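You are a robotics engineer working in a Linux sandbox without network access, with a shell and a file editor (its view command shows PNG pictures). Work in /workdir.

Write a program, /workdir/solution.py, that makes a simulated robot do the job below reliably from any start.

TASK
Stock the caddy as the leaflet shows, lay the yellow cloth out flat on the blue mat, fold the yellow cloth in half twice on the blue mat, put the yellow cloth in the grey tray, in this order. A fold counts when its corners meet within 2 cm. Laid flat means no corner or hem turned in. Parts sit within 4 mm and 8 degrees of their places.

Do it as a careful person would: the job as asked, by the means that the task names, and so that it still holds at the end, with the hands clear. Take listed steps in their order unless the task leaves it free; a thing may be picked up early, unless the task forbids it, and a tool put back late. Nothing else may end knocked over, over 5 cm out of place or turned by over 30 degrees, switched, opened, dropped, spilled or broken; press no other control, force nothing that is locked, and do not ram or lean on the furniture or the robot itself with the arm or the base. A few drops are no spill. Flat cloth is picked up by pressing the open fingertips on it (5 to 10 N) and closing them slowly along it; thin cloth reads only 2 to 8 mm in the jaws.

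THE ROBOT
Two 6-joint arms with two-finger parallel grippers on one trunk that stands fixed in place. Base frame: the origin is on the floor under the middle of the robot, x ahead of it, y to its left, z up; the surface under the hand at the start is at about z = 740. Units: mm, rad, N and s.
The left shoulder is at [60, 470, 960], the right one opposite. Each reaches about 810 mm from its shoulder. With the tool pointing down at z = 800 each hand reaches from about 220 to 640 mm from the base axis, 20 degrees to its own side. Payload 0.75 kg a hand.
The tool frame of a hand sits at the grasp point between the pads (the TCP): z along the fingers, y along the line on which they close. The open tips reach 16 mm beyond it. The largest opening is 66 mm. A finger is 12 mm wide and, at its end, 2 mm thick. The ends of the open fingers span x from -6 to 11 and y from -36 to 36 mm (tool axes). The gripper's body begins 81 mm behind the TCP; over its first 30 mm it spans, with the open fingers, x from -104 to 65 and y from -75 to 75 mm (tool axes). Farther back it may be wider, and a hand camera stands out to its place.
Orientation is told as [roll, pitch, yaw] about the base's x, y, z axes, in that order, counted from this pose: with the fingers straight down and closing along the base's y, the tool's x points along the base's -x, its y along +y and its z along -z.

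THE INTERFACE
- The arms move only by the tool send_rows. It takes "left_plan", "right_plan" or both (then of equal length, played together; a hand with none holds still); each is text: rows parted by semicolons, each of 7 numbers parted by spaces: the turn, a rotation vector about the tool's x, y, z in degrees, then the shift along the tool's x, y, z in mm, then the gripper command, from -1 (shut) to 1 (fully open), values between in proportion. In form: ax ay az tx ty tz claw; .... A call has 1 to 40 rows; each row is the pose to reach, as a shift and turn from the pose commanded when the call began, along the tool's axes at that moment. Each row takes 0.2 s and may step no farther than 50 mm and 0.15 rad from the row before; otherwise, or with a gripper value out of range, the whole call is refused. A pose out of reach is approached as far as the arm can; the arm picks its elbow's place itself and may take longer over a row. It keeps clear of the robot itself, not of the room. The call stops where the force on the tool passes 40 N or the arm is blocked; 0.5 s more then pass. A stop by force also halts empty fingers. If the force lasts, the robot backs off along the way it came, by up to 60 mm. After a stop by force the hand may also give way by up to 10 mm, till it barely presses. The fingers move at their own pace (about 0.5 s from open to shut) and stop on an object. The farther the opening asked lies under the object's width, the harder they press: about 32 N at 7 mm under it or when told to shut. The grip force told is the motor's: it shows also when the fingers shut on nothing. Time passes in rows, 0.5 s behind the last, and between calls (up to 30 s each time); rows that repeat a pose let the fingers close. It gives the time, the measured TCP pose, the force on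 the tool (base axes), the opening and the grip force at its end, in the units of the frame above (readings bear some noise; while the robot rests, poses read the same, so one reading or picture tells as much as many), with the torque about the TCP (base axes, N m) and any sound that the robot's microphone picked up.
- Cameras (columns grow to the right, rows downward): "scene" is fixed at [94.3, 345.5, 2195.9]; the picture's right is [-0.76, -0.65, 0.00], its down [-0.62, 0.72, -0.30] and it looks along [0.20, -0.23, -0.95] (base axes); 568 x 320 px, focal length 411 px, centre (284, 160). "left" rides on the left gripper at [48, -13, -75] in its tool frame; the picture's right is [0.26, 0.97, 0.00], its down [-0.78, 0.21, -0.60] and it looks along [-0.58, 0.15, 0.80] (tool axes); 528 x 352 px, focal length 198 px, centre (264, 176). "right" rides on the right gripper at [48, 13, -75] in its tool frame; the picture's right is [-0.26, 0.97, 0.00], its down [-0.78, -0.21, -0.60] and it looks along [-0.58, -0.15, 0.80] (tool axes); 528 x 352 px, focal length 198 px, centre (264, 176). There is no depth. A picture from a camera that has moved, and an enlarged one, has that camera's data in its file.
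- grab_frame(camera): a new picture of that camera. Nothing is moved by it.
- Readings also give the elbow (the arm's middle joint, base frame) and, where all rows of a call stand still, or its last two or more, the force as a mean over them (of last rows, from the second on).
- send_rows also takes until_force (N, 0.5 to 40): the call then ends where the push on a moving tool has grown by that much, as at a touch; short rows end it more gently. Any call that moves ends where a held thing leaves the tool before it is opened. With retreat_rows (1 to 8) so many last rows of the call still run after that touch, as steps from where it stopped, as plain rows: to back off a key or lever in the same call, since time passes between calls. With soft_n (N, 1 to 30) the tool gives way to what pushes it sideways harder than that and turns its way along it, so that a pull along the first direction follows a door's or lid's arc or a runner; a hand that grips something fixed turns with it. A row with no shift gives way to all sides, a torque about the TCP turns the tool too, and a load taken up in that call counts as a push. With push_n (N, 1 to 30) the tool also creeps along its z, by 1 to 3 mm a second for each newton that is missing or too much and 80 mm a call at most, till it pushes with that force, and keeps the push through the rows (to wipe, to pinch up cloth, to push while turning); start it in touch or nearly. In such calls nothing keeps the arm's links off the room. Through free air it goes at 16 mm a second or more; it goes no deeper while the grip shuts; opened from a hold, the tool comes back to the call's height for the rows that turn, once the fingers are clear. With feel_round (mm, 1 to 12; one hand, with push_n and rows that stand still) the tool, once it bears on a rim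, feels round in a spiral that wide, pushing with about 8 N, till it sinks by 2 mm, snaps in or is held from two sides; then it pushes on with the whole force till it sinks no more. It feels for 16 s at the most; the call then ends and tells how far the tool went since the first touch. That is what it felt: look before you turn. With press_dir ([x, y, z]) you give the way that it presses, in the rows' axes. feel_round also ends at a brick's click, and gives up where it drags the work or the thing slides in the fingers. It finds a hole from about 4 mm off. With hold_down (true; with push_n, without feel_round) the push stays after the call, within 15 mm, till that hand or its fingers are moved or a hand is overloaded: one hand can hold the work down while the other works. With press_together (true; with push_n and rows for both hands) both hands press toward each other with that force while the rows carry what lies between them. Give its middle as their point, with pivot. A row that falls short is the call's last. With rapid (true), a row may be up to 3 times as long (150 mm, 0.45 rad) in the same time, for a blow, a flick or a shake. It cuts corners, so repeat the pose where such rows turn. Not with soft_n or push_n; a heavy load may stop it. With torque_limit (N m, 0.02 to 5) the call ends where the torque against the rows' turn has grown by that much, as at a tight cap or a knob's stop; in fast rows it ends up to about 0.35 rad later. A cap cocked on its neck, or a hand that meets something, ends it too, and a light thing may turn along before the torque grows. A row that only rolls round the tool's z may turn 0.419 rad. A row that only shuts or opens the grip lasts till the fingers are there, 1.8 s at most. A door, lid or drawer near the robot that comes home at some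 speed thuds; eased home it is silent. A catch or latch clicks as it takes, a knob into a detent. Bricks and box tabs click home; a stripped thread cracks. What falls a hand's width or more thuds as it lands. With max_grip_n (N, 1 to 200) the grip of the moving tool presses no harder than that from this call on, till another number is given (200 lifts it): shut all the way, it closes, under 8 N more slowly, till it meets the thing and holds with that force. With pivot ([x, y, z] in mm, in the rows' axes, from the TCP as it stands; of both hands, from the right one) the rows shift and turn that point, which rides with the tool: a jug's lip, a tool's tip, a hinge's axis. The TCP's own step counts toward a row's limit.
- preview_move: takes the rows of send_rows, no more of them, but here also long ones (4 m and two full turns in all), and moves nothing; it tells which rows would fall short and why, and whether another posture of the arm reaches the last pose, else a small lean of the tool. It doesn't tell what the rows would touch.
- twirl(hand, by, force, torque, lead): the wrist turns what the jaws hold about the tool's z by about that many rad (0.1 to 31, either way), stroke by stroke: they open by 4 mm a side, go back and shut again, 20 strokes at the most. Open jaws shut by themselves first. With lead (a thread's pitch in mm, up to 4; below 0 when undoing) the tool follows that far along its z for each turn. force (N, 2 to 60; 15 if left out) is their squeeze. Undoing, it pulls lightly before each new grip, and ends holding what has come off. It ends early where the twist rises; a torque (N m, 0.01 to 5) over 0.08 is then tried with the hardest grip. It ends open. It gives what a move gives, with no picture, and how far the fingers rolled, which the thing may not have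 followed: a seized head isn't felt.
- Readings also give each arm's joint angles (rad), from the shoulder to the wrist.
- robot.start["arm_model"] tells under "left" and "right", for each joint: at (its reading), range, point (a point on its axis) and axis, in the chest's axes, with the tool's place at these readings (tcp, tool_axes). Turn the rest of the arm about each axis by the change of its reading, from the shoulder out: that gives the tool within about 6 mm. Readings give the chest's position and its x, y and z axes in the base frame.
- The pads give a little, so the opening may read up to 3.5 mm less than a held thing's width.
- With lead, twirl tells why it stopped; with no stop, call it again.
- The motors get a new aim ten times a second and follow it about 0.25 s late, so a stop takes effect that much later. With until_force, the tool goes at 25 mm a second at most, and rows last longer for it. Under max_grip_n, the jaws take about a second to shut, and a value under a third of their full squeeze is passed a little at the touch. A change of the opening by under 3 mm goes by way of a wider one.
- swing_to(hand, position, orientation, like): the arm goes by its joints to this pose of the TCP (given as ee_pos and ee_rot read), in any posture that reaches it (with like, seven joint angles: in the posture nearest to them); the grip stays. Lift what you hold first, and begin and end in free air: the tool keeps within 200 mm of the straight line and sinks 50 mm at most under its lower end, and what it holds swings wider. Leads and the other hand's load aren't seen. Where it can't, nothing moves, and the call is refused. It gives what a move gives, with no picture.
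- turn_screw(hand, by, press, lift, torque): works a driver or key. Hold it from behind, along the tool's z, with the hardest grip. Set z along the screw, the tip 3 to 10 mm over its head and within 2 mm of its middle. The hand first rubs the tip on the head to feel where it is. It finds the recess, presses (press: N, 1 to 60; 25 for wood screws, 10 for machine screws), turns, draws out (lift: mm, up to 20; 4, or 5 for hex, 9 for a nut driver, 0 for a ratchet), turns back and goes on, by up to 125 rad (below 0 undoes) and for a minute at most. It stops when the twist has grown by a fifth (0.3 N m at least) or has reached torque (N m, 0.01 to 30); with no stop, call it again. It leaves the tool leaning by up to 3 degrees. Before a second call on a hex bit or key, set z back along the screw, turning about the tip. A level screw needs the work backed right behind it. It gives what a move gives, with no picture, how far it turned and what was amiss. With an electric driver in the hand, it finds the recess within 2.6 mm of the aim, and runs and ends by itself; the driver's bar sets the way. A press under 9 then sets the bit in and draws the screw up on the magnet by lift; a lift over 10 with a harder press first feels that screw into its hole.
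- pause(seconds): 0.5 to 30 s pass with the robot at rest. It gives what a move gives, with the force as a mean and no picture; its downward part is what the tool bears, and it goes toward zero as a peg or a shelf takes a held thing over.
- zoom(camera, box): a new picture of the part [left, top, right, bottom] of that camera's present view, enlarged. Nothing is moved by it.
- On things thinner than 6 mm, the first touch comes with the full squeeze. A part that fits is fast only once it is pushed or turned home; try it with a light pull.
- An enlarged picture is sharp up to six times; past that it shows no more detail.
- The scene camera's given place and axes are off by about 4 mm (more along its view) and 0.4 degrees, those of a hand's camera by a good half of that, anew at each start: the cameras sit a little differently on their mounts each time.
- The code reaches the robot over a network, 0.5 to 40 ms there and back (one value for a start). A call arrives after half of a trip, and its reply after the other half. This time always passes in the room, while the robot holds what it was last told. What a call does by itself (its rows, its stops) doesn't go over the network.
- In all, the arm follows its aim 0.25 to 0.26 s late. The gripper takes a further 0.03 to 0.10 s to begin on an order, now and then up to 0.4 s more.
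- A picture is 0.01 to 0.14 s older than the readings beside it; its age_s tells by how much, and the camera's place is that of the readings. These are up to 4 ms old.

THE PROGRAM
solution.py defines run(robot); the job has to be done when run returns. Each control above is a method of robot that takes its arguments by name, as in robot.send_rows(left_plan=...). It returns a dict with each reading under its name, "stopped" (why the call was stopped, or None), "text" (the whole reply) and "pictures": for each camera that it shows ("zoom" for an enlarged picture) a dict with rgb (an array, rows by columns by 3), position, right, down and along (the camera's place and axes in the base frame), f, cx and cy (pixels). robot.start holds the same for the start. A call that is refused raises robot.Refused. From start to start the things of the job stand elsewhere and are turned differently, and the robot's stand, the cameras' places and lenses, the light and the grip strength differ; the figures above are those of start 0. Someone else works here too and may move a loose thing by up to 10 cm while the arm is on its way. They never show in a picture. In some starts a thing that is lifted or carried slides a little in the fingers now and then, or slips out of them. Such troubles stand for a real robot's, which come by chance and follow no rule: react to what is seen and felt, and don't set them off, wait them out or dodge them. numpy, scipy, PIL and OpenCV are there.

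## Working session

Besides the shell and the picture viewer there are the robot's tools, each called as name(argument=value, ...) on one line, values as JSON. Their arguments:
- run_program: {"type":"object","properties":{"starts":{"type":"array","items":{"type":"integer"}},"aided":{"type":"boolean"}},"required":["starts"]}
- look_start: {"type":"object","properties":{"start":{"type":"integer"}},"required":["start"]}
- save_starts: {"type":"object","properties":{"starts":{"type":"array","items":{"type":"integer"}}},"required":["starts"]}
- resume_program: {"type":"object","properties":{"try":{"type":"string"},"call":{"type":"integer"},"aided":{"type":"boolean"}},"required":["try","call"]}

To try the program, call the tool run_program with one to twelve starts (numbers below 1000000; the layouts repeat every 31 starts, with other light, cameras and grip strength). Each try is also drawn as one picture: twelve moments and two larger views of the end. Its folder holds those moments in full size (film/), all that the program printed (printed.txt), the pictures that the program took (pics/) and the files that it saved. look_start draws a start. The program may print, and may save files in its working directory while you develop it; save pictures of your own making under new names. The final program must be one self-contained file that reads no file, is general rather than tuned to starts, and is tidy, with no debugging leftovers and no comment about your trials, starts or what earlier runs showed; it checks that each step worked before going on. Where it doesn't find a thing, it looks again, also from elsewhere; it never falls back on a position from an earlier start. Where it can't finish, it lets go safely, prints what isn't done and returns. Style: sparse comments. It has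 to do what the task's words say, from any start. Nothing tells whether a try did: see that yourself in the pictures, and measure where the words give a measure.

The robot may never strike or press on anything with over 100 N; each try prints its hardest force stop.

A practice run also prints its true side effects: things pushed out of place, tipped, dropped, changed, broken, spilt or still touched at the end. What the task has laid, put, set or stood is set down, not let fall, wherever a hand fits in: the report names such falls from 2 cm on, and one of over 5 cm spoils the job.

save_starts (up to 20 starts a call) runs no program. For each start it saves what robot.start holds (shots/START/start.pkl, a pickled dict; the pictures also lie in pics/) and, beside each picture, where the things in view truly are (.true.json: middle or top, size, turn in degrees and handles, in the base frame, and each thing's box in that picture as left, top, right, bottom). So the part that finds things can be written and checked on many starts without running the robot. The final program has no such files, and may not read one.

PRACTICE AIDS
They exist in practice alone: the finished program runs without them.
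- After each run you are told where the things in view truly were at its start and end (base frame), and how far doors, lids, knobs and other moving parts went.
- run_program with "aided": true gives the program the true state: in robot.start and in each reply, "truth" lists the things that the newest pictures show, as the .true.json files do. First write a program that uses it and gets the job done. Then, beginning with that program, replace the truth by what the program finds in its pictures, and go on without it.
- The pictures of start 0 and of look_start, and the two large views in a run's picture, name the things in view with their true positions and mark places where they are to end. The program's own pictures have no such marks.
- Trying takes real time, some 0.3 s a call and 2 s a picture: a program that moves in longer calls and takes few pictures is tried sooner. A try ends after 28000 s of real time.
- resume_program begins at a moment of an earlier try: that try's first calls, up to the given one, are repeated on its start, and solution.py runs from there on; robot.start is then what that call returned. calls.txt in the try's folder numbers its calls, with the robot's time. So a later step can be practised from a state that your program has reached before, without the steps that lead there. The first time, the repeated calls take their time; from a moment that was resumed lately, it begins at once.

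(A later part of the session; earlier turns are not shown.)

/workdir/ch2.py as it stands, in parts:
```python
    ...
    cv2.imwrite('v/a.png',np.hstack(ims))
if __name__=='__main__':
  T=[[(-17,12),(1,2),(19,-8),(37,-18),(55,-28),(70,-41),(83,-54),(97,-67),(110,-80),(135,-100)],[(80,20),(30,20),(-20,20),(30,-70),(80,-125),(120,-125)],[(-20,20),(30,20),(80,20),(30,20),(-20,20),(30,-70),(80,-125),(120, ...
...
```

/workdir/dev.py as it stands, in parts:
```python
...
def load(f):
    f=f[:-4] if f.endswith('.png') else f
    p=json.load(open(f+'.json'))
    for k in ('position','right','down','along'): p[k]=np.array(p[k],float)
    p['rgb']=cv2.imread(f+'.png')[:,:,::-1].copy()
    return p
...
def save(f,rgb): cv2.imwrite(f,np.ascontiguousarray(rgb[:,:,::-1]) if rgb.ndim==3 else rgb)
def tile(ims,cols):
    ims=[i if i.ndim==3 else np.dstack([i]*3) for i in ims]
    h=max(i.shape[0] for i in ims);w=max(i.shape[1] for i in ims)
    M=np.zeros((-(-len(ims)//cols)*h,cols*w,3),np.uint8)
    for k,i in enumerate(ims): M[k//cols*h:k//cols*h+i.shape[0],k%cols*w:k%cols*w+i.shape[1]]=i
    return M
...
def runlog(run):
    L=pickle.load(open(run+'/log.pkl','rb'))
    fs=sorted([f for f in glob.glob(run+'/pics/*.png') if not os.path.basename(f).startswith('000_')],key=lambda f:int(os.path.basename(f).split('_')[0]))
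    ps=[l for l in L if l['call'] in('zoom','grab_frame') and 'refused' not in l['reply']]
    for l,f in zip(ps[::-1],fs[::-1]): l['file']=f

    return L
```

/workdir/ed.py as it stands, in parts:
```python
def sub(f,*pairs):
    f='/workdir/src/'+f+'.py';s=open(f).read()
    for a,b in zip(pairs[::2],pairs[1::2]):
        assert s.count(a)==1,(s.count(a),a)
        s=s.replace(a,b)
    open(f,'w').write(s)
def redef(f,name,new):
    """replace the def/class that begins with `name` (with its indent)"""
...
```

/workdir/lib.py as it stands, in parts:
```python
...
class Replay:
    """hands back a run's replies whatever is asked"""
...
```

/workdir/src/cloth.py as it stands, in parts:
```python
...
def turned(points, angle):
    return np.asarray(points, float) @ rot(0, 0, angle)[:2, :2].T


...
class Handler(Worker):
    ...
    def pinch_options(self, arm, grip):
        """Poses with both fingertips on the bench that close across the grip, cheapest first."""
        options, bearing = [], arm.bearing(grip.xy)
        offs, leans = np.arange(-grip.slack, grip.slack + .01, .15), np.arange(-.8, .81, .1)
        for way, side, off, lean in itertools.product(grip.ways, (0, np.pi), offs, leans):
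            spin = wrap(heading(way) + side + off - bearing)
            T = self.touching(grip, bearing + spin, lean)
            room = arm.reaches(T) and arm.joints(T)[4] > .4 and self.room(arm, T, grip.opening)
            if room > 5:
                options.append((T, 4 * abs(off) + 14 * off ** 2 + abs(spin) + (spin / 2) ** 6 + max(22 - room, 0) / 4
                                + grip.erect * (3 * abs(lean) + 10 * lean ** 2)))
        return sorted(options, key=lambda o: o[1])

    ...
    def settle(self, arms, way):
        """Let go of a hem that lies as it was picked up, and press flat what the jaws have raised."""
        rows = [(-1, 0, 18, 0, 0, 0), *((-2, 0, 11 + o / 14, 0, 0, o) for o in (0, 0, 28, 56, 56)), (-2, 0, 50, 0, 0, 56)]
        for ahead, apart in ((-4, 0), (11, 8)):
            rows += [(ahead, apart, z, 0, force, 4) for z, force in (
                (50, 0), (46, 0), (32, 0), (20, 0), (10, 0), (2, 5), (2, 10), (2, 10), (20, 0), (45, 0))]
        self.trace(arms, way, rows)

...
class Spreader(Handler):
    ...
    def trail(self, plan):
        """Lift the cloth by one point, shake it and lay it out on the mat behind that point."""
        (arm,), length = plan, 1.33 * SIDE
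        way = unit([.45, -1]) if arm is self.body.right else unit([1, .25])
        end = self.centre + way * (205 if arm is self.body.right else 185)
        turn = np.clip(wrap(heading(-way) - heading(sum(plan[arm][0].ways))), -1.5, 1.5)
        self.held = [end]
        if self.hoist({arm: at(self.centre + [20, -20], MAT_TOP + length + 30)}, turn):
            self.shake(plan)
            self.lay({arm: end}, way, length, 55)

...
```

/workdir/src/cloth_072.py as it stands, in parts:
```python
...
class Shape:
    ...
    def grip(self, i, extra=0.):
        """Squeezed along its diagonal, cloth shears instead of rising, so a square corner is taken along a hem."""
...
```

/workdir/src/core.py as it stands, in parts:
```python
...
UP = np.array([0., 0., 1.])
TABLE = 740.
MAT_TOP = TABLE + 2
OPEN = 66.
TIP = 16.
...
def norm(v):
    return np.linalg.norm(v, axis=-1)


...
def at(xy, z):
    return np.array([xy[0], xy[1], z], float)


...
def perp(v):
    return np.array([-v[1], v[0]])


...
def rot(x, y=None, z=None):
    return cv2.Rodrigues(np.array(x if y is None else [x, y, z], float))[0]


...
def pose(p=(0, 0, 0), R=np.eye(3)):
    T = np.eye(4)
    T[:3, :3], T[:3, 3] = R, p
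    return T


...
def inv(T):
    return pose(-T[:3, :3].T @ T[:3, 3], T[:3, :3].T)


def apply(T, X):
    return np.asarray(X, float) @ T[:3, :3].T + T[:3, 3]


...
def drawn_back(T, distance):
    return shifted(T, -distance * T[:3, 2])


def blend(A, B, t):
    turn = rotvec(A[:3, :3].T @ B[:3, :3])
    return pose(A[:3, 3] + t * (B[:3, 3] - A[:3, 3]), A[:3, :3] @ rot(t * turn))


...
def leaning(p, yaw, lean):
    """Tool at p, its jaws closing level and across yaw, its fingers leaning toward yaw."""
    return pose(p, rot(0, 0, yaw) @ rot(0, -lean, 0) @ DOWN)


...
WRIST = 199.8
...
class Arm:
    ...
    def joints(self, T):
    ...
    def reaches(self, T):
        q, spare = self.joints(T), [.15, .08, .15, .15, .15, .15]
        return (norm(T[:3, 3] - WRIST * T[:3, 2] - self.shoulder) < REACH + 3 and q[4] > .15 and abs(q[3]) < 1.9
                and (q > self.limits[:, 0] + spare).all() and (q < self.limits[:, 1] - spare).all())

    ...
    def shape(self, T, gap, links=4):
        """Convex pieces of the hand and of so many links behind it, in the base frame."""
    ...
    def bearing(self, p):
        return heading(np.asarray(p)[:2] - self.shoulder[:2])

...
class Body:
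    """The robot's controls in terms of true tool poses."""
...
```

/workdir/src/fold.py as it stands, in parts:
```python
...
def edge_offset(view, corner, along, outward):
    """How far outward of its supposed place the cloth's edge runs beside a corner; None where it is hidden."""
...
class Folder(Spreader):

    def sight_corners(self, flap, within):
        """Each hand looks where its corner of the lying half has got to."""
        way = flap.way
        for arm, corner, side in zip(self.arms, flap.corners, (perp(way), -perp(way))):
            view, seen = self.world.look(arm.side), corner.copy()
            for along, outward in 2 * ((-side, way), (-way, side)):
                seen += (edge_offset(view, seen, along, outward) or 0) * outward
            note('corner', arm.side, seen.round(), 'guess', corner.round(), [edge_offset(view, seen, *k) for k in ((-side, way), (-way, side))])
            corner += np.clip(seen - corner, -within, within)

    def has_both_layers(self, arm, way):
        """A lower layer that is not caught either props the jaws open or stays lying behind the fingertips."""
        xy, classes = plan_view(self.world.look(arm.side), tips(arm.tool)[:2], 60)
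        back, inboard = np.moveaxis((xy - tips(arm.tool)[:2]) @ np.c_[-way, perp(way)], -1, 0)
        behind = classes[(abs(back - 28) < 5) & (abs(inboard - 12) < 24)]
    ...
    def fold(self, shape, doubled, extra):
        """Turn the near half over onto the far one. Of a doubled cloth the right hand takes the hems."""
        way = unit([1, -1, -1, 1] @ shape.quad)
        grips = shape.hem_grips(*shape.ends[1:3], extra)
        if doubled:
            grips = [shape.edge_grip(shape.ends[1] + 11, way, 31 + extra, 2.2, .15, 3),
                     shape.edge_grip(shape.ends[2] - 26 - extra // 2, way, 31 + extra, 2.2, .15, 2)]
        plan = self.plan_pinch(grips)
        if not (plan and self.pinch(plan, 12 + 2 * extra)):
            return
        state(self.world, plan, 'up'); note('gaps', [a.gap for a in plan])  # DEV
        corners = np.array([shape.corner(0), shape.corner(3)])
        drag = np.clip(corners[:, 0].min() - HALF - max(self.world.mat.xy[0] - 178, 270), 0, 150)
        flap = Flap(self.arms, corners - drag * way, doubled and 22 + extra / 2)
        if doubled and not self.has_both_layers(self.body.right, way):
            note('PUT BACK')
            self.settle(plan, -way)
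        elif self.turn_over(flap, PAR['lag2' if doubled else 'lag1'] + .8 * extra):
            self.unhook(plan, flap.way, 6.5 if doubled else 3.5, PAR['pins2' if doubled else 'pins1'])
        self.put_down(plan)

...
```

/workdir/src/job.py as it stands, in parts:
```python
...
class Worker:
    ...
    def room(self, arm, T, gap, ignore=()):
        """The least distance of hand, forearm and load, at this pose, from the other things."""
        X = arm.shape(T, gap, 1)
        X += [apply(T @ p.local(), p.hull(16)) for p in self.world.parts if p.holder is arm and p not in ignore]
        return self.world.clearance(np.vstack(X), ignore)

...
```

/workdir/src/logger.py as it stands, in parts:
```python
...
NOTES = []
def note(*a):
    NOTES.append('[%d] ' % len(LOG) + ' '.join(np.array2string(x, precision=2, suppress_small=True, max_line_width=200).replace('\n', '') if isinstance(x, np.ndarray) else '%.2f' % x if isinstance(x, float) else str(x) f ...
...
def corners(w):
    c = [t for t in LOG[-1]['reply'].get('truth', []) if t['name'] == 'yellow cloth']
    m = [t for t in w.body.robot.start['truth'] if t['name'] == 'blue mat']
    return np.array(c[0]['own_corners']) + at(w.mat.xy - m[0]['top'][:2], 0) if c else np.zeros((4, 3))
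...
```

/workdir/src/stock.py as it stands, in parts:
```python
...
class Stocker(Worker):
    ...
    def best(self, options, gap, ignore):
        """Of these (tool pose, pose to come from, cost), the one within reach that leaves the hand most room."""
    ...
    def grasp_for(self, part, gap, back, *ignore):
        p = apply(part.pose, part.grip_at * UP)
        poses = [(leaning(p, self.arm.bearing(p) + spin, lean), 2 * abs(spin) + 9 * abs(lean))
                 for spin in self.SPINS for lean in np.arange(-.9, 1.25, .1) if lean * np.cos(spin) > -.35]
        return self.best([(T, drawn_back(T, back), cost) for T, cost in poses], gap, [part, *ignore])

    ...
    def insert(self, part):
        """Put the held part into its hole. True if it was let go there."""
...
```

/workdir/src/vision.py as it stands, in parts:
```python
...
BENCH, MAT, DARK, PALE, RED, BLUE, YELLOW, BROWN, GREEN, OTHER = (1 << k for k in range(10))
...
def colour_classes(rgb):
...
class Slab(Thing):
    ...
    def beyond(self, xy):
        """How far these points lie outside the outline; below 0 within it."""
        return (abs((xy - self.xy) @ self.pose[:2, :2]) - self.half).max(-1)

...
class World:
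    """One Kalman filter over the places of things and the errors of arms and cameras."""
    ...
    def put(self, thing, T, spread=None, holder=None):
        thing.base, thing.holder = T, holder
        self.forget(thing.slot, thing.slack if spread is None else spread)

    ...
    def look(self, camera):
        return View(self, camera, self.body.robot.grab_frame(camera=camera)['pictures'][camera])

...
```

```bash
cd /workdir && sed -n '/^class Thing/,/^class View/p' src/vision.py | head -230
```

```text
class Thing:
    """A rigid thing whose frame lies in the middle of its foot."""
    yaws = np.zeros(1)
    grid, least, enough, lenience = 6., .55, 50, 0.
    slack = (6, 6, .01, 1e-4, 1e-4, .05)

    def __init__(self, name):
        self.name = name
        self.base = self.slot = self.world = self.holder = None
        self.stocked = False

    def local(self, x=None):
        return self.base @ nudge((self.world.x if x is None else x)[self.slot])

    @property
    def pose(self):
        return self.holder.tool @ self.local() if self.holder else self.local()

    @property
    def xy(self):
        return self.pose[:2, 3]

    @property
    def yaw(self):
        return heading(self.pose[:, 0])

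    def bonus(self, view, place):
        return 0.

    def hides(self, eye, X):
        return np.zeros(len(X), bool)


class Slab(Thing):
    def __init__(self, name, size, colour, around, period):
        super().__init__(name)
        self.half, self.height = np.array(size[:2]) / 2, size[2]
        self.colour, self.around, self.radius = colour, around, norm(self.half)
        self.yaws = np.arange(-period / 2, period / 2, np.pi / 36)

    def probes(self):
        X, out = outline(self.half, self.half[0] / 2.5)
        top = self.height * UP
        return [(np.vstack([top, X - 7 * out + top, X[::3] / 2 + top]), self.colour),
                (X + 9 * out + top, ANY & ~self.colour)]

    def hull(self, margin=0.):
        x, y = self.half + margin
        return block((0, -x, x, -y, y), (self.height, -x, x, -y, y), (4, 4, 2))

    def edges(self, eye):
        X, out = outline(self.half, self.half[0] / 22)
        X[:, 2] = np.where(((eye - X) * out).sum(1) > 0, 0, self.height)
        return [edge_set(X, out, self.colour, self.around)]

    def beyond(self, xy):
        """How far these points lie outside the outline; below 0 within it."""
        return (abs((xy - self.xy) @ self.pose[:2, :2]) - self.half).max(-1)

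    def distance(self, X):
        d = np.c_[abs(X[:, :2]) - self.half, X[:, 2] - self.height]
        return norm(np.maximum(d, 0)) + np.minimum(d.max(1), 0)


class Mat(Slab):
    slack = (18, 18, .01, 1e-4, 1e-4, .07)

    def __init__(self):
        super().__init__('blue mat', (390, 390, 2), MAT, BENCH, np.pi / 2)


class Tray(Slab):
    FLOOR = 4.

    def __init__(self):
        super().__init__('grey tray', (215, 215, 20), PALE, GROUND, np.pi / 2)

    def distance(self, X):
        return np.maximum(super().distance(X), (self.half - 3 - abs(X[:, :2])).min(1))


class Caddy(Slab):
    FLOOR = 6.
    slack = (6, 6, 1, .008, .008, .06)

    def __init__(self, parts):
        super().__init__('caddy', (190, 124, 34), DARK, GROUND, 2 * np.pi)
        self.parts = parts

    def probes(self):
        (top, colour), (around, _) = super().probes()
        return [(top, ANY & ~GROUND if self.parts[0].stocked else colour), (around, ANY & ~DARK)]

    def bonus(self, view, place):
        light, signs = view.rgb.mean(-1) * (view.classes & (DARK | PALE) > 0), []
        for p in self.parts:
            if p.stocked:
                axis = at(p.hole, 0) + np.outer(np.linspace(45, p.levels[1], 6), UP)
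                signs.append(view.read(view.classes, place(axis)) & p.colour > 0)
            else:
                top, hole = (view.read(light, place(at(p.hole, self.height) + ring(6) * (p.bore + d))) for d in (5, -5))
                signs.append(np.clip(3 * (top - hole) / (top + 1), -1, 1) * (top > 0) * (hole > 0))
        return np.hstack(signs).mean(-1)

    def edges(self, eye):
        return super().edges(eye) + [edge_set(at(p.hole, self.height) + ring(32) * p.bore, -ring(32), DARK | PALE, DARK)
                                     for p in self.parts if not p.stocked]

    def hides(self, eye, X):
        t = (self.height - eye[2]) / np.minimum(X[:, 2] - eye[2], -1)
        return (X[:, 2] < self.height - 1) & (abs(eye[:2] + t[:, None] * (X - eye)[:, :2]) < self.half).all(1)

    def seat(self, part):
        return apply(self.pose, at(part.hole, self.FLOOR))


class Leaflet(Thing):
    """A card folded like a tent; its x axis points from the printed side to the back."""
    HALF, HEIGHT = np.array([96., 210.]), 265.
    yaws = np.arange(-.5, .51, .05)
    grid, radius = 8., 231.

    def face(self, across, up):
        return np.array([[self.HALF[0] * (z / self.HEIGHT - 1), y, z] for z in up for y in across])

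    def probes(self):
        across = np.linspace(-200, 200, 7)
        return [(np.vstack([self.face([0], [8]), self.face(across, [8]), self.face([-203, 203], [40, 80, 120])]), PALE),
                (np.vstack([self.face(across, [0]) - [9, 0, 0], self.face([-222, 222], [3, 25, 50])]), ANY & ~PALE)]

    def distance(self, X):
        slope = unit([self.HEIGHT, self.HALF[0]])
        d = np.c_[(abs(X[:, 0]) - self.HALF[0]) * slope[0] + X[:, 2] * slope[1],
                  abs(X[:, 1]) - self.HALF[1], X[:, 2] - self.HEIGHT]
        return norm(np.maximum(d, 0)) + np.minimum(d.max(1), 0) - 8


class Part(Thing):
    """A container, given by its profile of (height, radius), and its hole in the caddy."""
    grid, least, enough, lenience = 3., .3, 20, .45
    slack = (7, 7, .3, .002, .002, 1e-4)

    def __init__(self, name, profile, cap_from, colour, cap_colour, grip_at, hole, bore):
        super().__init__(name)
        self.levels, self.radii = np.array(profile, float).T
        self.radius, self.height = self.radii[0], self.levels[-1]
        self.cap_from, self.colour, self.cap_colour = cap_from, colour, cap_colour
        self.grip_at, self.hole, self.bore = grip_at, np.array(hole, float), bore

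    def radius_at(self, z):
        return np.interp(z, self.levels, self.radii)

    def probes(self):
        r, heights = self.radius, self.levels[1] * np.array([.14, .3, .92])
        return [(np.array([[r * np.cos(a), r * np.sin(a), z] for z in heights for a in (0, -.5, .5)]), self.colour),
                (np.array([[0, s * (r + 7), z] for z in heights for s in (-1, 1)] + [[r + 8, 0, 0]]), ANY & ~self.colour),
                (np.array([[0, s * self.radii[-1] / 2, self.height - 5] for s in (-1, 0, 1)]), self.cap_colour)]

    def hull(self, margin=0.):
        return np.vstack([ring(8) * (self.radius + margin) + z * UP
                          for z in np.linspace(-margin, self.height + margin, 4)])

    def crosses(self, eye, X, before):
        """Whether the sight lines to X meet the part, before X or anywhere."""
        d = X - eye
        middle = (at((0, 0), self.height / 2) - eye) @ d.T / norm(d) ** 2
        t = middle[:, None] + np.linspace(-.6, .6, 101) * self.height / norm(d)[:, None]
        P = eye + t[..., None] * d[:, None]
        inside = (P[..., 2] > 0) & (P[..., 2] < self.height) & (norm(P[..., :2]) < self.radius_at(P[..., 2]))
        return (inside & ((t < 1) | (not before))).any(1)

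    def hides(self, eye, X):
        return self.crosses(eye, X, True)

    def edges(self, eye):
        sets = []
        z = np.arange(2, self.height - 1, 3.)
        r = self.radius_at(z)
        straight = abs(self.radius_at(z + 1.5) - self.radius_at(z - 1.5)) < .05
        z, r = z[straight], r[straight]
        for side in (-1, 1):
            out = np.c_[toward(heading(eye) + side * np.arccos(np.minimum(r / norm(eye[:2]), 1))).T, 0 * z]
            sets.append((out * r[:, None] + np.outer(z, UP), out, 0 * out + UP))
        for z, r in zip(self.levels, self.radii):
            out = ring(48 if z == 0 else 28)
            sets.append((out * r + z * UP, out, np.cross(UP, out)))
        X, out, along = (np.vstack(v) for v in zip(*sets))
        on = ~self.crosses(eye, X + .6 * out, False)
        colour = np.where(X[:, 2] > self.cap_from, self.cap_colour, self.colour)
        sets = [edge_set(X[on], out[on], colour[on], ANY & ~colour[on], along[on])]
        if not self.colour & self.cap_colour:
            out = ring(28)
            X = out * self.radius_at(self.cap_from + .2) + self.cap_from * UP
            on = (unit(eye - X) * out).sum(1) > .15
            sets.append(edge_set(X[on], UP, self.colour, self.cap_colour, np.cross(UP, out[on])))
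        return sets

    def distance(self, X):
        d = np.stack([norm(X[:, :2])[:, None] - self.radii[1:], X[:, 2:] - self.levels[1:]], -1)
        return (norm(np.maximum(d, 0)) + np.minimum(d.max(-1), 0)).min(1)


def leaflet_parts():
    """The parts in the leaflet's order."""
    return [
        Part('alcohol dispenser', [(0, 26), (69, 26), (78, 17), (84, 17), (98, 21)], 78, PALE, PALE | DARK, 60, (-60, 26.4), 26.6),
        Part('flux remover can', [(0, 21), (98, 21.2), (120, 20.8), (125, 15.5)], 98, RED, DARK, 84, (7, 28), 21.6),
        Part('lacquer bottle', [(0, 19), (66, 19), (74, 13.3), (92, 13.3)], 74, BLUE, PALE, 60, (66, 28), 19.6),
        Part('swab tube', [(0, 16.5), (91, 16.5), (91.1, 17.2), (104, 17)], 91, YELLOW, PALE, 78, (-60, -36.6), 17.1),
        Part('flux bottle', [(0, 13.5), (64, 13.5), (73, 7.5), (88, 7.5), (100, 2.5)], 73, BROWN, DARK, 58, (7, -35), 14.1),
        Part('solder tube', [(0, 10.5), (68, 10.5), (68.1, 11.2), (80, 11)], 68, GREEN, PALE | DARK, 60, (66, -35), 11.1)]


# ---------------------------------------------------------------- what stands where

SCENE, SHAKE = slice(0, 6), slice(6, 12)
ARM = {'left': slice(12, 33), 'right': slice(33, 54)}
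ARM_SPREAD = [.02, .012, .012, .045, .035, .05] + [4] * 3 + [.005] * 3 + [.004] * 3 + [1.8] * 3 + [.004] * 3
PLINTH = 181., 850.
WORK_AREA = (200, 900), (-640, 680)


class World:
    """One Kalman filter over the places of things and the errors of arms and cameras."""

    def __init__(self, body):
        self.body, self.gains = body, {}
        self.parts = leaflet_parts()
        self.caddy = Caddy(self.parts)
        self.mat = Mat()
```

```bash
cd /workdir && grep "search" runs/103_start160/notes.txt | cut -c1-100; sed -n '/def clearance/,/^$/p' src/vision.py; cat lib.py | head -40; cat t.py
```

```text
[4] search blue mat [422.   2.] 0.00 0.75 428
[20] search grey tray [ 356. -328.] 0.00 0.87 2096
[20] search leaflet [776.  16.] -0.00 0.91 2923
[20] search caddy [362. 440.] 55.00 1.59 272
[20] search alcohol dispenser [704. 305.] 0.00 0.96 5597
[20] search flux remover can [503.  56.] 0.00 0.96 247
[20] search lacquer bottle [542. 491.] 0.00 0.95 209
[20] search swab tube [476. 257.] 0.00 0.94 192
[20] search flux bottle [314. 143.] 0.00 0.79 153
[20] search solder tube [362. 269.] 0.00 0.88 52
[23] search alcohol dispenser [770. 284.] 0.00 0.81 935
    def clearance(self, X, ignore=()):
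        """The least distance from these points to anything that stands on the bench."""
        least = min(60., np.maximum(X[:, 0] - PLINTH[0], X[:, 2] - PLINTH[1]).min())
        for thing in self.things[1:]:
            if thing.base is not None and thing not in ignore and not thing.holder:
                local = apply(inv(thing.pose), X)
                local = local[norm(local[:, :2]) < thing.radius + least]
                least = thing.distance(local).min(initial=least)
        return least
from dev import *
for _f in ('core','vision','job','stock','cloth','fold','logger'):
    if os.path.exists(f'/workdir/src/{_f}.py'): exec(compile(open(f'/workdir/src/{_f}.py').read(),f'/workdir/src/{_f}.py','exec'))
np.set_printoptions(precision=2,suppress=True,linewidth=200)
class Fake:
    Refused=Exception
    def __init__(s,start): s.start=start
PAL={0:(255,0,255),BENCH:(60,120,90),MAT:(60,70,150),DARK:(40,40,40),PALE:(220,220,220),RED:(255,0,0),BLUE:(0,160,255),YELLOW:(255,230,0),BROWN:(150,80,20),GREEN:(0,255,0),OTHER:(255,150,150)}
def paint(c):
    o=np.zeros(c.shape+(3,),np.uint8)
    for k,v in PAL.items(): o[c==k]=v
    return o
def u8(v): return np.clip(v.rgb,0,255).astype(np.uint8)
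class Replay:
    """hands back a run's replies whatever is asked"""
    class Refused(Exception): pass
    def __init__(s,run):
        s.L=runlog(run);s.k=0
        if os.path.exists(run+'/start.pkl'):
            s.start=pickle.load(open(run+'/start.pkl','rb'))
            s.start['pictures']={c:load(f'{run}/pics/000_{c}') for c in('scene','left','right')}
        else: s.start=pickle.load(open(f"/workdir/shots/{run.split('start')[-1]}/start.pkl",'rb'))
    def __getattr__(s,n):
        def f(**k):
            if s.k>=len(s.L): raise StopIteration
            l=s.L[s.k];s.k+=1
            assert (l['call'] in('zoom','grab_frame'))==(n in('zoom','grab_frame')),(s.k,l['call'],n)
            a=dict(l['reply'])
            if 'refused' in a: raise s.Refused(a['refused'])
            if 'file' in l: p=load(l['file']);a['pictures']={'zoom':p,l['args']['camera']:p}
            return a
        return f
def overlay(v,w):
    im=u8(v).copy()
    if hasattr(w,'debug'):
        for (x,y),g in zip(*w.debug): cv2.circle(im,(int(x*16),int(y*16)),14,(0,255,0) if g else (255,0,255),-1,cv2.LINE_AA,4)
    return im
from dry import *
import time
exec(open('src/exp29.py').read());PAR.update(BASE,close=0);Folder.unmoved=lambda *a:True
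for run,call,fn,a in (('042_start45',5,'fold',[0,0]),('042_start45',26,'fold',[1,0]),('042_start45',26,'turn_strip',[])):
    b,w=dry(run,call,'032_start45');f=Folder(b,w);NOTES.clear()
    s=f.see();t=time.time()
    try: getattr(f,fn)(s,*a)
    except Failed: pass
    print('---',run,fn,time.time()-t,*[n[:130] for n in NOTES if any(k in n for k in('plan','steer','slid','site'))],sep='\n')
```

```bash
cd /workdir && cat > far.py <<'E'
from lib import *
r=Replay('runs/103_start160');b=Body(r);w=World(b);k=Stocker(b,w)
P=dict(zip([t.name for t in w.things],[None]*20))
for n,xy,yaw in (('blue mat',(422,2),0),('grey tray',(356,-328),0),('leaflet',(776,16),0),('caddy',(362,440),55),('alcohol dispenser',(768,281),0),('flux remover can',(503,56),0),('lacquer bottle',(542,491),0),('swab tube',(476,257),0),('flux bottle',(314,143),0),('solder tube',(362,269),0)):
    t=[t for t in w.things if t.name==n][0];w.put(t,pose(at(xy,740),rot(0,0,np.radians(yaw))))
part=w.parts[0];arm=b.left
gap, back = min(OPEN, 2 * part.radius + 22), part.height - part.grip_at + TIP + 18
p = apply(part.pose, part.grip_at * UP)
for spin in (-30,-15,0,15,30):
  for lean in np.arange(.8,1.6,.1):
    T=leaning(p,arm.bearing(p)+np.radians(spin),lean);B=drawn_back(T,back)
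    if spin==0 or arm.reaches(T): print(spin,round(lean,1),arm.reaches(T),arm.reaches(B),arm.joints(T)[3:5],arm.joints(B)[3:5],int(norm(drawn_back(T,WRIST)[:3,3]-arm.shoulder)),[int(k.room(arm,blend(T,B,t),gap,[part])) for t in(0,.5,1)],int(np.vstack(arm.shape(T, gap, 0))[:, 2].min() - TABLE))
print(arm.limits)
E
python3 far.py
```

```text
-15 1.1 True False [-1.54  0.31] [-2.    0.38] 566 [8, 24, 40] 34
0 0.8 False True [-0.   0.5] [0.   0.34] 589 [-7, 2, 19] 44
0 0.9 True False [0.  0.3] [0.   0.14] 577 [-6, 5, 21] 45
0 1.0 False False [0.   0.12] [3.14 0.05] 567 [-5, 7, 23] 43
0 1.1 False False [3.14 0.05] [3.14 0.23] 559 [-4, 9, 24] 34
0 1.2 False False [3.14 0.21] [3.14 0.41] 553 [-2, 11, 26] 24
0 1.3 False False [3.14 0.36] [-3.14  0.58] 550 [-1, 12, 26] 15
0 1.4 False False [-3.14  0.5 ] [3.14 0.74] 550 [0, 13, 27] 7
0 1.5 False False [3.14 0.62] [3.14 0.88] 553 [0, 13, 26] 0
15 1.1 True False [1.54 0.31] [2.   0.38] 566 [-13, -4, 7] 34
[[-3.05  3.05]
 [-1.82  1.22]
 [ 0.03  3.11]
 [-3.05  3.05]
 [-1.83  2.2 ]
 [-3.05  3.05]]
```

```bash
cd /workdir && cat ed.py && python3 - <<'E'
from ed import *
redef('stock','    def grasp_for','''    def grasp_for(self, part, gap, back, *ignore):
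        p = apply(part.pose, part.grip_at * UP)
        for spins, leans in ((self.SPINS, np.arange(-.9, 1.25, .1)), (np.arange(-.8, .8, .04), np.arange(.6, 1.4, .03))):
            poses = [(leaning(p, self.arm.bearing(p) + spin, lean), 2 * abs(spin) + 9 * abs(lean))
                     for spin in spins for lean in leans if lean * np.cos(spin) > -.35]
            T = self.best([(T, drawn_back(T, back), cost) for T, cost in poses], gap, [part, *ignore])
            if T is not None:
                return T
''')
E
cat > far.py <<'E'
from lib import *
r=Replay('runs/103_start160');b=Body(r);w=World(b);k=Stocker(b,w)
for n,xy,yaw in (('blue mat',(422,2),0),('grey tray',(356,-328),0),('leaflet',(776,16),0),('caddy',(362,440),55),('alcohol dispenser',(768,281),0),('flux remover can',(503,56),0),('lacquer bottle',(400,100),0),('swab tube',(476,257),0),('flux bottle',(314,143),0),('solder tube',(362,269),0)):
    t=[t for t in w.things if t.name==n][0];w.put(t,pose(at(xy,740),rot(0,0,np.radians(yaw))))
for part in (w.parts[0],w.parts[5]):
  gap, back = min(OPEN, 2 * part.radius + 22), part.height - part.grip_at + TIP + 18
  for y in (262,281,330,400,470,560):
    o=[]
    for x in (720,745,768,790,815):
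        w.put(part,pose(at((x,y),740)));T=k.grasp_for(part,gap,back);o.append((int(norm(np.subtract((x,y),(60,470)))),T is not None and NOTES[-1].split()[-1]))
    print(y,o)
  w.put(part,pose(at((300,-100),740)))
E
python3 far.py; python3 - <<'E'
import glob,json,numpy as np
D=[]
for f in glob.glob('/workdir/shots/*/pics/000_scene.true.json'):
    J=json.load(open(f));J=J if isinstance(J,list) else J.get('things',J)
    for t in J:
        if any(k in t['name'] for k in('bottle','tube','can','dispenser')):
            p=t.get('centre',t.get('top'));D.append((int(np.hypot(p[0]-60,p[1]-470)),int(p[0]),int(p[1])))
print(sorted(D)[-14:],len(D))
E
```

```text
def sub(f,*pairs):
    f='/workdir/src/'+f+'.py';s=open(f).read()
    for a,b in zip(pairs[::2],pairs[1::2]):
        assert s.count(a)==1,(s.count(a),a)
        s=s.replace(a,b)
    open(f,'w').write(s)
def redef(f,name,new):
    """replace the def/class that begins with `name` (with its indent)"""
    f='/workdir/src/'+f+'.py';L=open(f).read().split('\n')
    k=[i for i,l in enumerate(L) if l.startswith(name)];assert len(k)==1,(name,k)
    i=k[0];ind=len(name)-len(name.lstrip());j=i+1
    while j<len(L) and (not L[j].strip() or len(L[j])-len(L[j].lstrip())>ind): j+=1
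    while not L[j-1].strip(): j-=1
    L[i:j]=new.strip('\n').split('\n') if new else []
    open(f,'w').write('\n'.join(L))
262 [(692, False), (715, False), (737, False), (759, False), (783, False)]
281 [(686, '4.49'), (710, '-0.65'), (732, '-8.70'), (754, False), (778, False)]
330 [(674, '10.50'), (699, '9.60'), (721, '4.58'), (743, False), (767, False)]
400 [(663, '11.40'), (688, '9.12'), (711, '7.25'), (733, '2.14'), (758, False)]
470 [(660, '11.40'), (685, '10.50'), (708, '7.51'), (730, '1.00'), (755, False)]
560 [(666, '11.40'), (690, '9.27'), (713, '7.42'), (735, '0.28'), (760, False)]
262 [(692, '-6.30'), (715, False), (737, False), (759, False), (783, False)]
281 [(686, '7.65'), (710, '3.82'), (732, '-8.34'), (754, False), (778, False)]
330 [(674, '10.50'), (699, '9.60'), (721, '4.58'), (743, False), (767, False)]
400 [(663, '11.40'), (688, '9.12'), (711, '7.25'), (733, '2.11'), (758, False)]
470 [(660, '11.40'), (685, '10.50'), (708, '7.51'), (730, '1.89'), (755, False)]
560 [(666, '11.40'), (690, '9.27'), (713, '7.42'), (735, '1.37'), (760, False)]
[(653, 647, 182), (662, 672, 216), (663, 704, 309), (664, 653, 171), (667, 566, 34), (667, 705, 297), (673, 696, 247), (679, 726, 336), (686, 719, 277), (690, 688, 184), (696, 726, 265), (707, 740, 273), (715, 556, -46), (717, 769, 362)] 120
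```

```bash
cd /workdir && python3 - <<'E'
from ed import *
redef('fold','    def sight_corners','''    def sight_corners(self, flap, within):
        """Each hand looks where its corner of the lying half has got to; a hidden one has moved like the other."""
        way, shifts = flap.way, np.full((2, 2), np.nan)
        axes = np.array([way, perp(way)])
        for arm, corner, shift, side in zip(self.arms, flap.corners, shifts, (perp(way), -perp(way))):
            view, seen = self.world.look(arm.side), corner.copy()
            for k, along, outward in 2 * ((0, -side, way), (1, -way, side)):
                offset = edge_offset(view, seen, along, outward)
                if offset is not None:
                    seen += offset * outward
                    shift[k] = (seen - corner) @ axes[k]
        note('corner', flap.corners.round(), shifts.round())
        flap.corners += np.clip(np.nan_to_num(np.where(np.isnan(shifts), shifts[::-1], shifts)), -within, within) @ axes
''')
sub('fold','doubled and 22 + extra / 2','doubled and 26 + extra / 2')
sub('cloth',"""            if room > 5:
""","""            in_tray = self.world.tray.beyond(grip.xy + np.outer(np.linspace(-.5, .5, 9), grip.opening * T[:2, 1])) < 0
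            if room > 5 and in_tray.all() == in_tray.any():
""",
"(2, 5), (2, 10), (2, 10)","(3, 4), (3, 7), (3, 7)",
"""        end = self.centre + way * (205 if arm is self.body.right else 185)
""","""        end = self.centre + way * (205 if arm is self.body.right else 185)
        while self.world.tray.beyond(end) < 55 and end[1] < self.centre[1]:
            end += [3, 5]
""")
E
python3 - <<'E'
import sys;sys.path.insert(0,'/workdir')
from lib import *
n={}
for d in sorted(glob.glob('runs/09[1-9]*')+glob.glob('runs/10*')):
    try: L=runlog(d)
    except Exception: continue
    for l in L:
        e=l.get('extra',{})
        if 'close' in e: n[(d[5:8],e['close'])]=n.get((d[5:8],e['close']),0)+1
print(n)
E
```

```text
{('091', 'fold1'): 44, ('091', 'fold2'): 5, ('091', 'tray'): 3, ('100', 'fold1'): 32, ('100', 'fold2'): 14, ('100', 'tray'): 10, ('103', 'fold1'): 29, ('103', 'fold2'): 13, ('103', 'tray'): 9}
```

```bash
cd /workdir && cat > cu.py <<'E'
from lib import *
def data(pat=('09[1-9]','1??')):
    D=[]
    for d in sorted(sum([glob.glob('runs/%s_*'%p) for p in pat],[])):
        try: L=runlog(d)
        except Exception: continue
        for i,l in enumerate(L):
            e=l.get('extra',{})
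            if 'close' in e: D.append(dict(e,name=d[5:8]+'_'+d.split('start')[1]+':%d'%(i+1),file=l['file']))
    return D
def proj(e,p,X):
    c=apply(inv(e['cam']),X);return np.stack([p['cx']+p['f']*c[...,0]/c[...,2],p['cy']+p['f']*c[...,1]/c[...,2]],-1)
def near(e): return e['C'][np.argsort(norm(e['C'][:,:2]-e['spot']))[:2 if e['close']=='fold1' else 4]]
def err(e):
    C=near(e);return norm(C[:,None,:2]-C[:,:2]).max(),norm(C[:,None]-C).max()
def sheet(D,S=260,cols=6):
    ims=[]
    for e in D:
        p=load(e['file']);im=p['rgb'].copy();k=S/max(im.shape);im=cv2.resize(im,None,fx=k,fy=k,interpolation=cv2.INTER_AREA)
        for u in proj(e,p,near(e))*k: cv2.circle(im,(int(u[0]),int(u[1])),2,(255,0,0),-1)
        cv2.putText(im,e['name']+' %d/%d'%err(e),(3,12),0,.42,(255,255,255),1);ims.append(im)
    save('v/a.png',tile(ims,cols))
if __name__=='__main__':
    D=[e for e in data() if e['close']=='fold2'][-24:];print(load(D[0]['file'])['rgb'].shape,load(D[0]['file'])['f']);sheet(D)
E
python3 cu.py
```

```text
(352, 528, 3) 441.1
```

View /workdir/v/a.png

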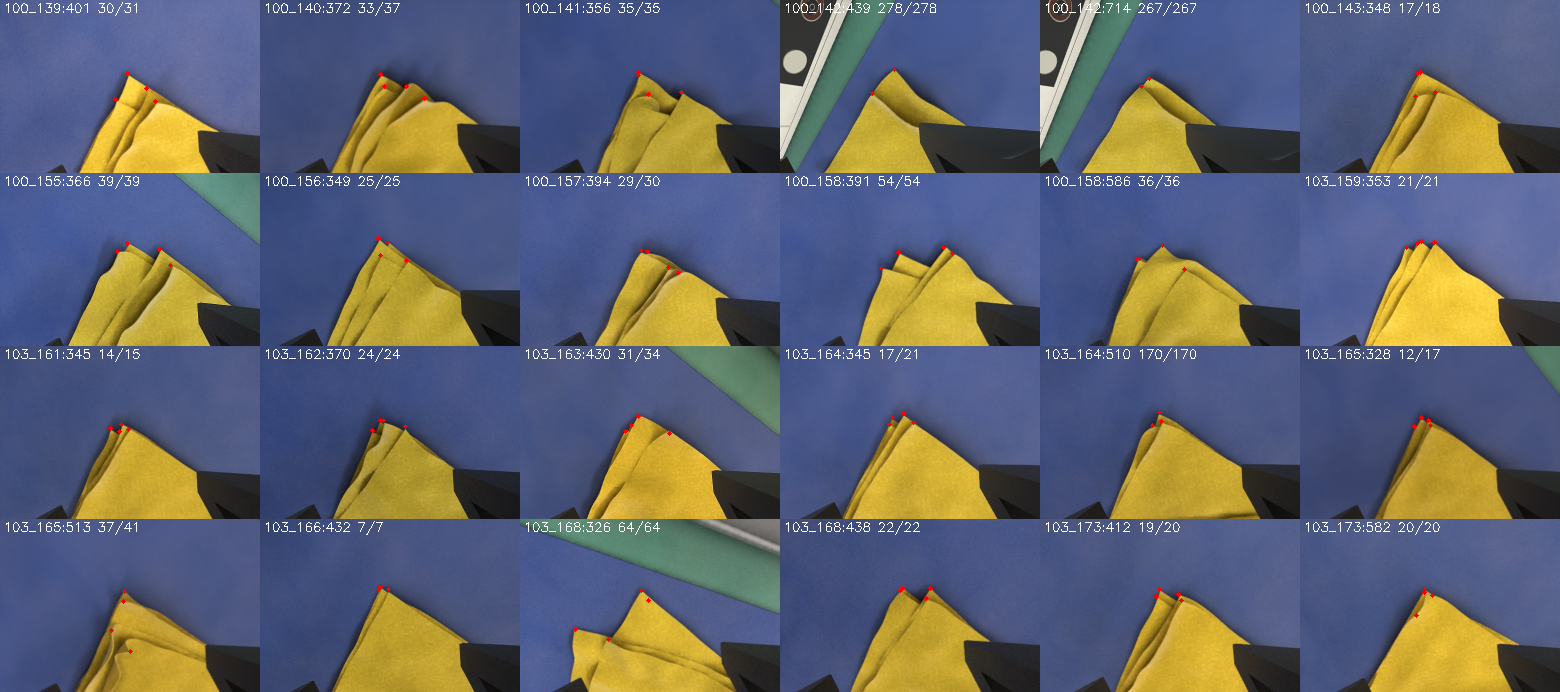

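```bash
cd /workdir && cat > cu2.py <<'E'
from cu import *
import sys
K=2
def rect(e,z=5):
    p=load(e['file']);A=np.array([turned(e['out'],-np.pi/4),turned(e['out'],np.pi/4)])
    s=np.arange(-50*K,45*K)/K;uv=np.stack(np.meshgrid(s,s),-1);xy=e['spot']+uv@A
    px=np.float32(proj(e,p,np.dstack([xy,np.full(xy.shape[:2],MAT_TOP+z)])))
    rgb=cv2.remap(cv2.GaussianBlur(np.float32(p['rgb']),(0,0),.7),px[...,0],px[...,1],cv2.INTER_LINEAR)
    eye=e['cam'][:3,3];C=near(e);Cp=eye[:2]+(C[:,:2]-eye[:2])*((eye[2]-MAT_TOP-z)/(eye[2]-C[:,2]))[:,None]
    return rgb,((Cp-e['spot'])@A.T+50)*K
if __name__=='__main__':
    D=[e for e in data() if e['close']==sys.argv[1]][-int(sys.argv[2]):];ims=[]
    for e in D:
        rgb,C=rect(e);L=np.log(rgb[...,:2].sum(-1)+20)
        g=cv2.GaussianBlur(L,(0,0),1.2);G=np.hypot(cv2.Sobel(g,-1,1,0),cv2.Sobel(g,-1,0,1))/8
        im=np.uint8(np.clip(np.dstack([G]*3)/.03*255,0,255)).copy()
        for u in C: cv2.circle(im,(int(u[0]),int(u[1])),2,(255,0,0),-1)
        cv2.putText(im,e['name']+' %d/%d'%err(e),(3,186),0,.42,(0,255,255),1);ims.append(im)
    save('v/a.png',tile(ims,8))
E
python3 cu2.py fold2 24
```

```text
(no output)
```

View /workdir/v/a.png

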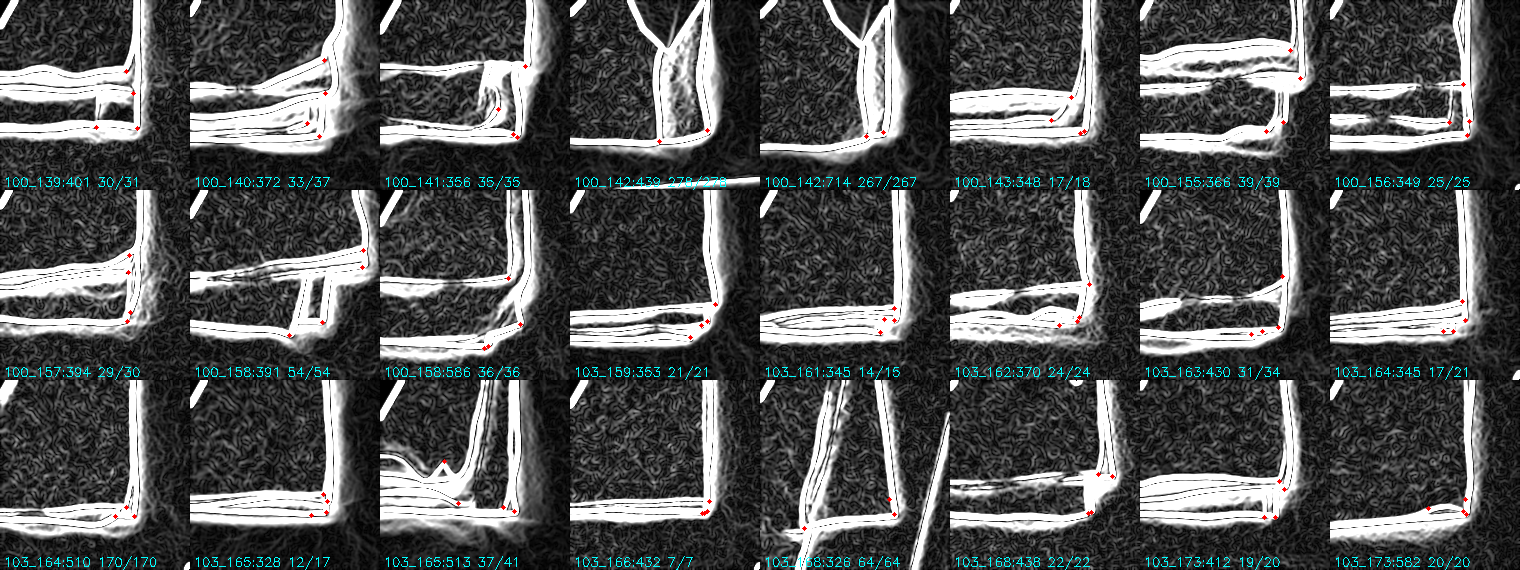

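```bash
cd /workdir && cat > cu3.py <<'E'
from cu2 import *
def disc(r): return cv2.getStructuringElement(cv2.MORPH_ELLIPSE,(2*r+1,2*r+1))
def largest(m):
    n,lab,st,_=cv2.connectedComponentsWithStats(np.uint8(m))
    return np.argwhere(lab==1+st[1:,4].argmax())[:,::-1] if n>1 else np.zeros((1,2))
def measure(e,thr=.03):
    rgb,C=rect(e);Y=colour_classes(rgb*e['gain'])==YELLOW
    g=cv2.GaussianBlur(np.log(rgb[...,:2].sum(-1)+20),(0,0),1.2);G=np.hypot(*np.gradient(g))
    t=max(.016,3.5*np.median(G[Y]))
    E=cv2.Canny(*[np.int16(x*1e4) for x in np.gradient(g)[::-1]],t*1e4*.8,t*1e4*2,L2gradient=True)>0
    top=largest(cv2.erode(np.uint8(Y&~E),disc(8)));whole=largest(cv2.morphologyEx(np.uint8(Y),cv2.MORPH_CLOSE,disc(4)))
    P=[top[top.sum(1).argmax()]+8]+[whole[(whole@d).argmax()] for d in ((1,.3),(1,1),(.3,1))]
    P=np.array(P,float)
    return norm(P[:,None]-P).max()/K,P,C,rgb,E
def sizes(e):
    p=e['points'];o=[]
    for a in (-1,1):
        u=turned(e['out'],a*np.pi/4);v=turned(e['out'],-a*np.pi/4);x=p@u;y=p@v
        q=x[(y<y.max()-18)&(y>y.max()-45)];o.append(np.median(q[q>x.mean()])-np.median(q[q<x.mean()]))
    return np.array(o)
if __name__=='__main__':
  for tag in sys.argv[1:]:
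    R=[]
    for e in data():
        if e['close']==tag:
            m,P,C,rgb,E=measure(e);R.append((err(e)[0],m,*sizes(e),e['name']))
    print(tag,' | '.join('%d %d %d,%d'%r[:4] for r in sorted(R)))
E
python3 cu3.py fold1 fold2 tray
```

```text
fold1 1 2 279,140 | 1 0 139,279 | 1 8 283,141 | 2 3 139,284 | 2 3 138,280 | 2 1 284,139 | 2 4 139,276 | 2 19 135,280 | 2 4 140,278 | 3 6 140,280 | 3 1 280,140 | 3 14 138,284 | 4 7 283,138 | 4 13 284,139 | 4 4 284,141 | 4 0 123,277 | 4 5 134,281 | 5 0 139,279 | 5 6 278,140 | 5 6 138,283 | 5 7 140,284 | 5 2 283,140 | 5 6 278,133 | 5 7 139,283 | 6 8 139,282 | 6 0 136,282 | 6 10 279,137 | 6 7 280,140 | 6 7 140,283 | 7 10 137,284 | 7 7 280,140 | 7 8 284,142 | 7 8 141,279 | 7 17 277,137 | 7 8 276,139 | 7 8 138,284 | 8 11 282,138 | 9 9 139,280 | 9 12 284,142 | 9 11 284,138 | 10 10 283,139 | 10 11 280,141 | 10 13 141,287 | 10 13 139,282 | 10 31 282,132 | 10 11 279,141 | 10 19 140,283 | 10 23 280,126 | 11 26 280,141 | 11 0 286,138 | 11 18 287,136 | 12 1 284,140 | 12 1 280,140 | 12 1 283,138 | 12 15 138,284 | 12 14 285,140 | 13 16 137,279 | 13 1 282,135 | 14 15 142,290 | 14 19 284,140 | 14 16 151,284 | 14 17 290,134 | 15 17 281,140 | 15 19 138,283 | 15 15 139,285 | 16 17 284,136 | 16 9 138,280 | 16 15 130,280 | 17 16 283,136 | 17 19 282,144 | 18 2 278,124 | 19 60 134,283 | 19 17 138,279 | 20 19 142,280 | 20 2 279,139 | 20 24 139,284 | 20 11 277,140 | 21 0 137,284 | 21 24 133,284 | 21 30 142,282 | 23 0 285,124 | 23 31 143,282 | 24 14 284,132 | 25 3 146,283 | 25 26 280,140 | 26 35 139,286 | 26 1 151,282 | 26 18 282,138 | 27 2 285,132 | 28 26 280,140 | 29 33 138,280 | 30 25 141,278 | 31 22 283,139 | 35 33 142,280 | 36 1 282,137 | 36 14 126,277 | 37 3 135,285 | 39 0 137,278 | 40 0 124,285 | 50 1 271,126 | 54 54 139,280 | 57 1 280,123 | 58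 1 272,164 | 73 64 143,271 | 74 2 279,132
fold2 7 6 143,142 | 12 9 145,140 | 13 10 146,139 | 14 15 145,143 | 17 14 147,139 | 17 19 142,141 | 18 17 146,143 | 18 24 145,141 | 19 18 148,142 | 20 4 144,138 | 21 21 147,146 | 22 23 144,141 | 22 24 147,144 | 24 18 142,142 | 25 11 141,150 | 27 18 150,138 | 29 36 142,147 | 30 28 155,144 | 31 23 155,145 | 33 38 148,149 | 34 23 149,148 | 34 37 143,154 | 35 35 139,148 | 36 36 158,152 | 37 12 142,155 | 37 32 157,138 | 39 31 145,160 | 54 56 148,151 | 64 57 135,130 | 170 5 139,144 | 267 15 142,269 | 278 25 139,284
tray 12 2 147,144 | 17 1 152,143 | 20 20 145,150 | 20 25 145,148 | 21 3 148,144 | 22 22 148,145 | 23 28 147,149 | 24 1 142,157 | 24 24 151,147 | 24 29 145,152 | 25 28 142,150 | 26 28 151,145 | 26 29 149,140 | 29 24 153,151 | 29 24 151,151 | 30 32 153,149 | 45 30 146,160 | 48 12 141,162 | 50 14 149,160 | 52 18 140,165 | 52 2 145,159 | 54 58 145,145
```

```bash
cd /workdir && python3 - <<'E'
from cu3 import *
D=[e for e in data() if err(e)[0]>16 and measure(e)[0]<err(e)[0]*.55 and err(e)[0]<200]
print(len(D));sheet(D[-30:],250)
E
```

```text
28
```

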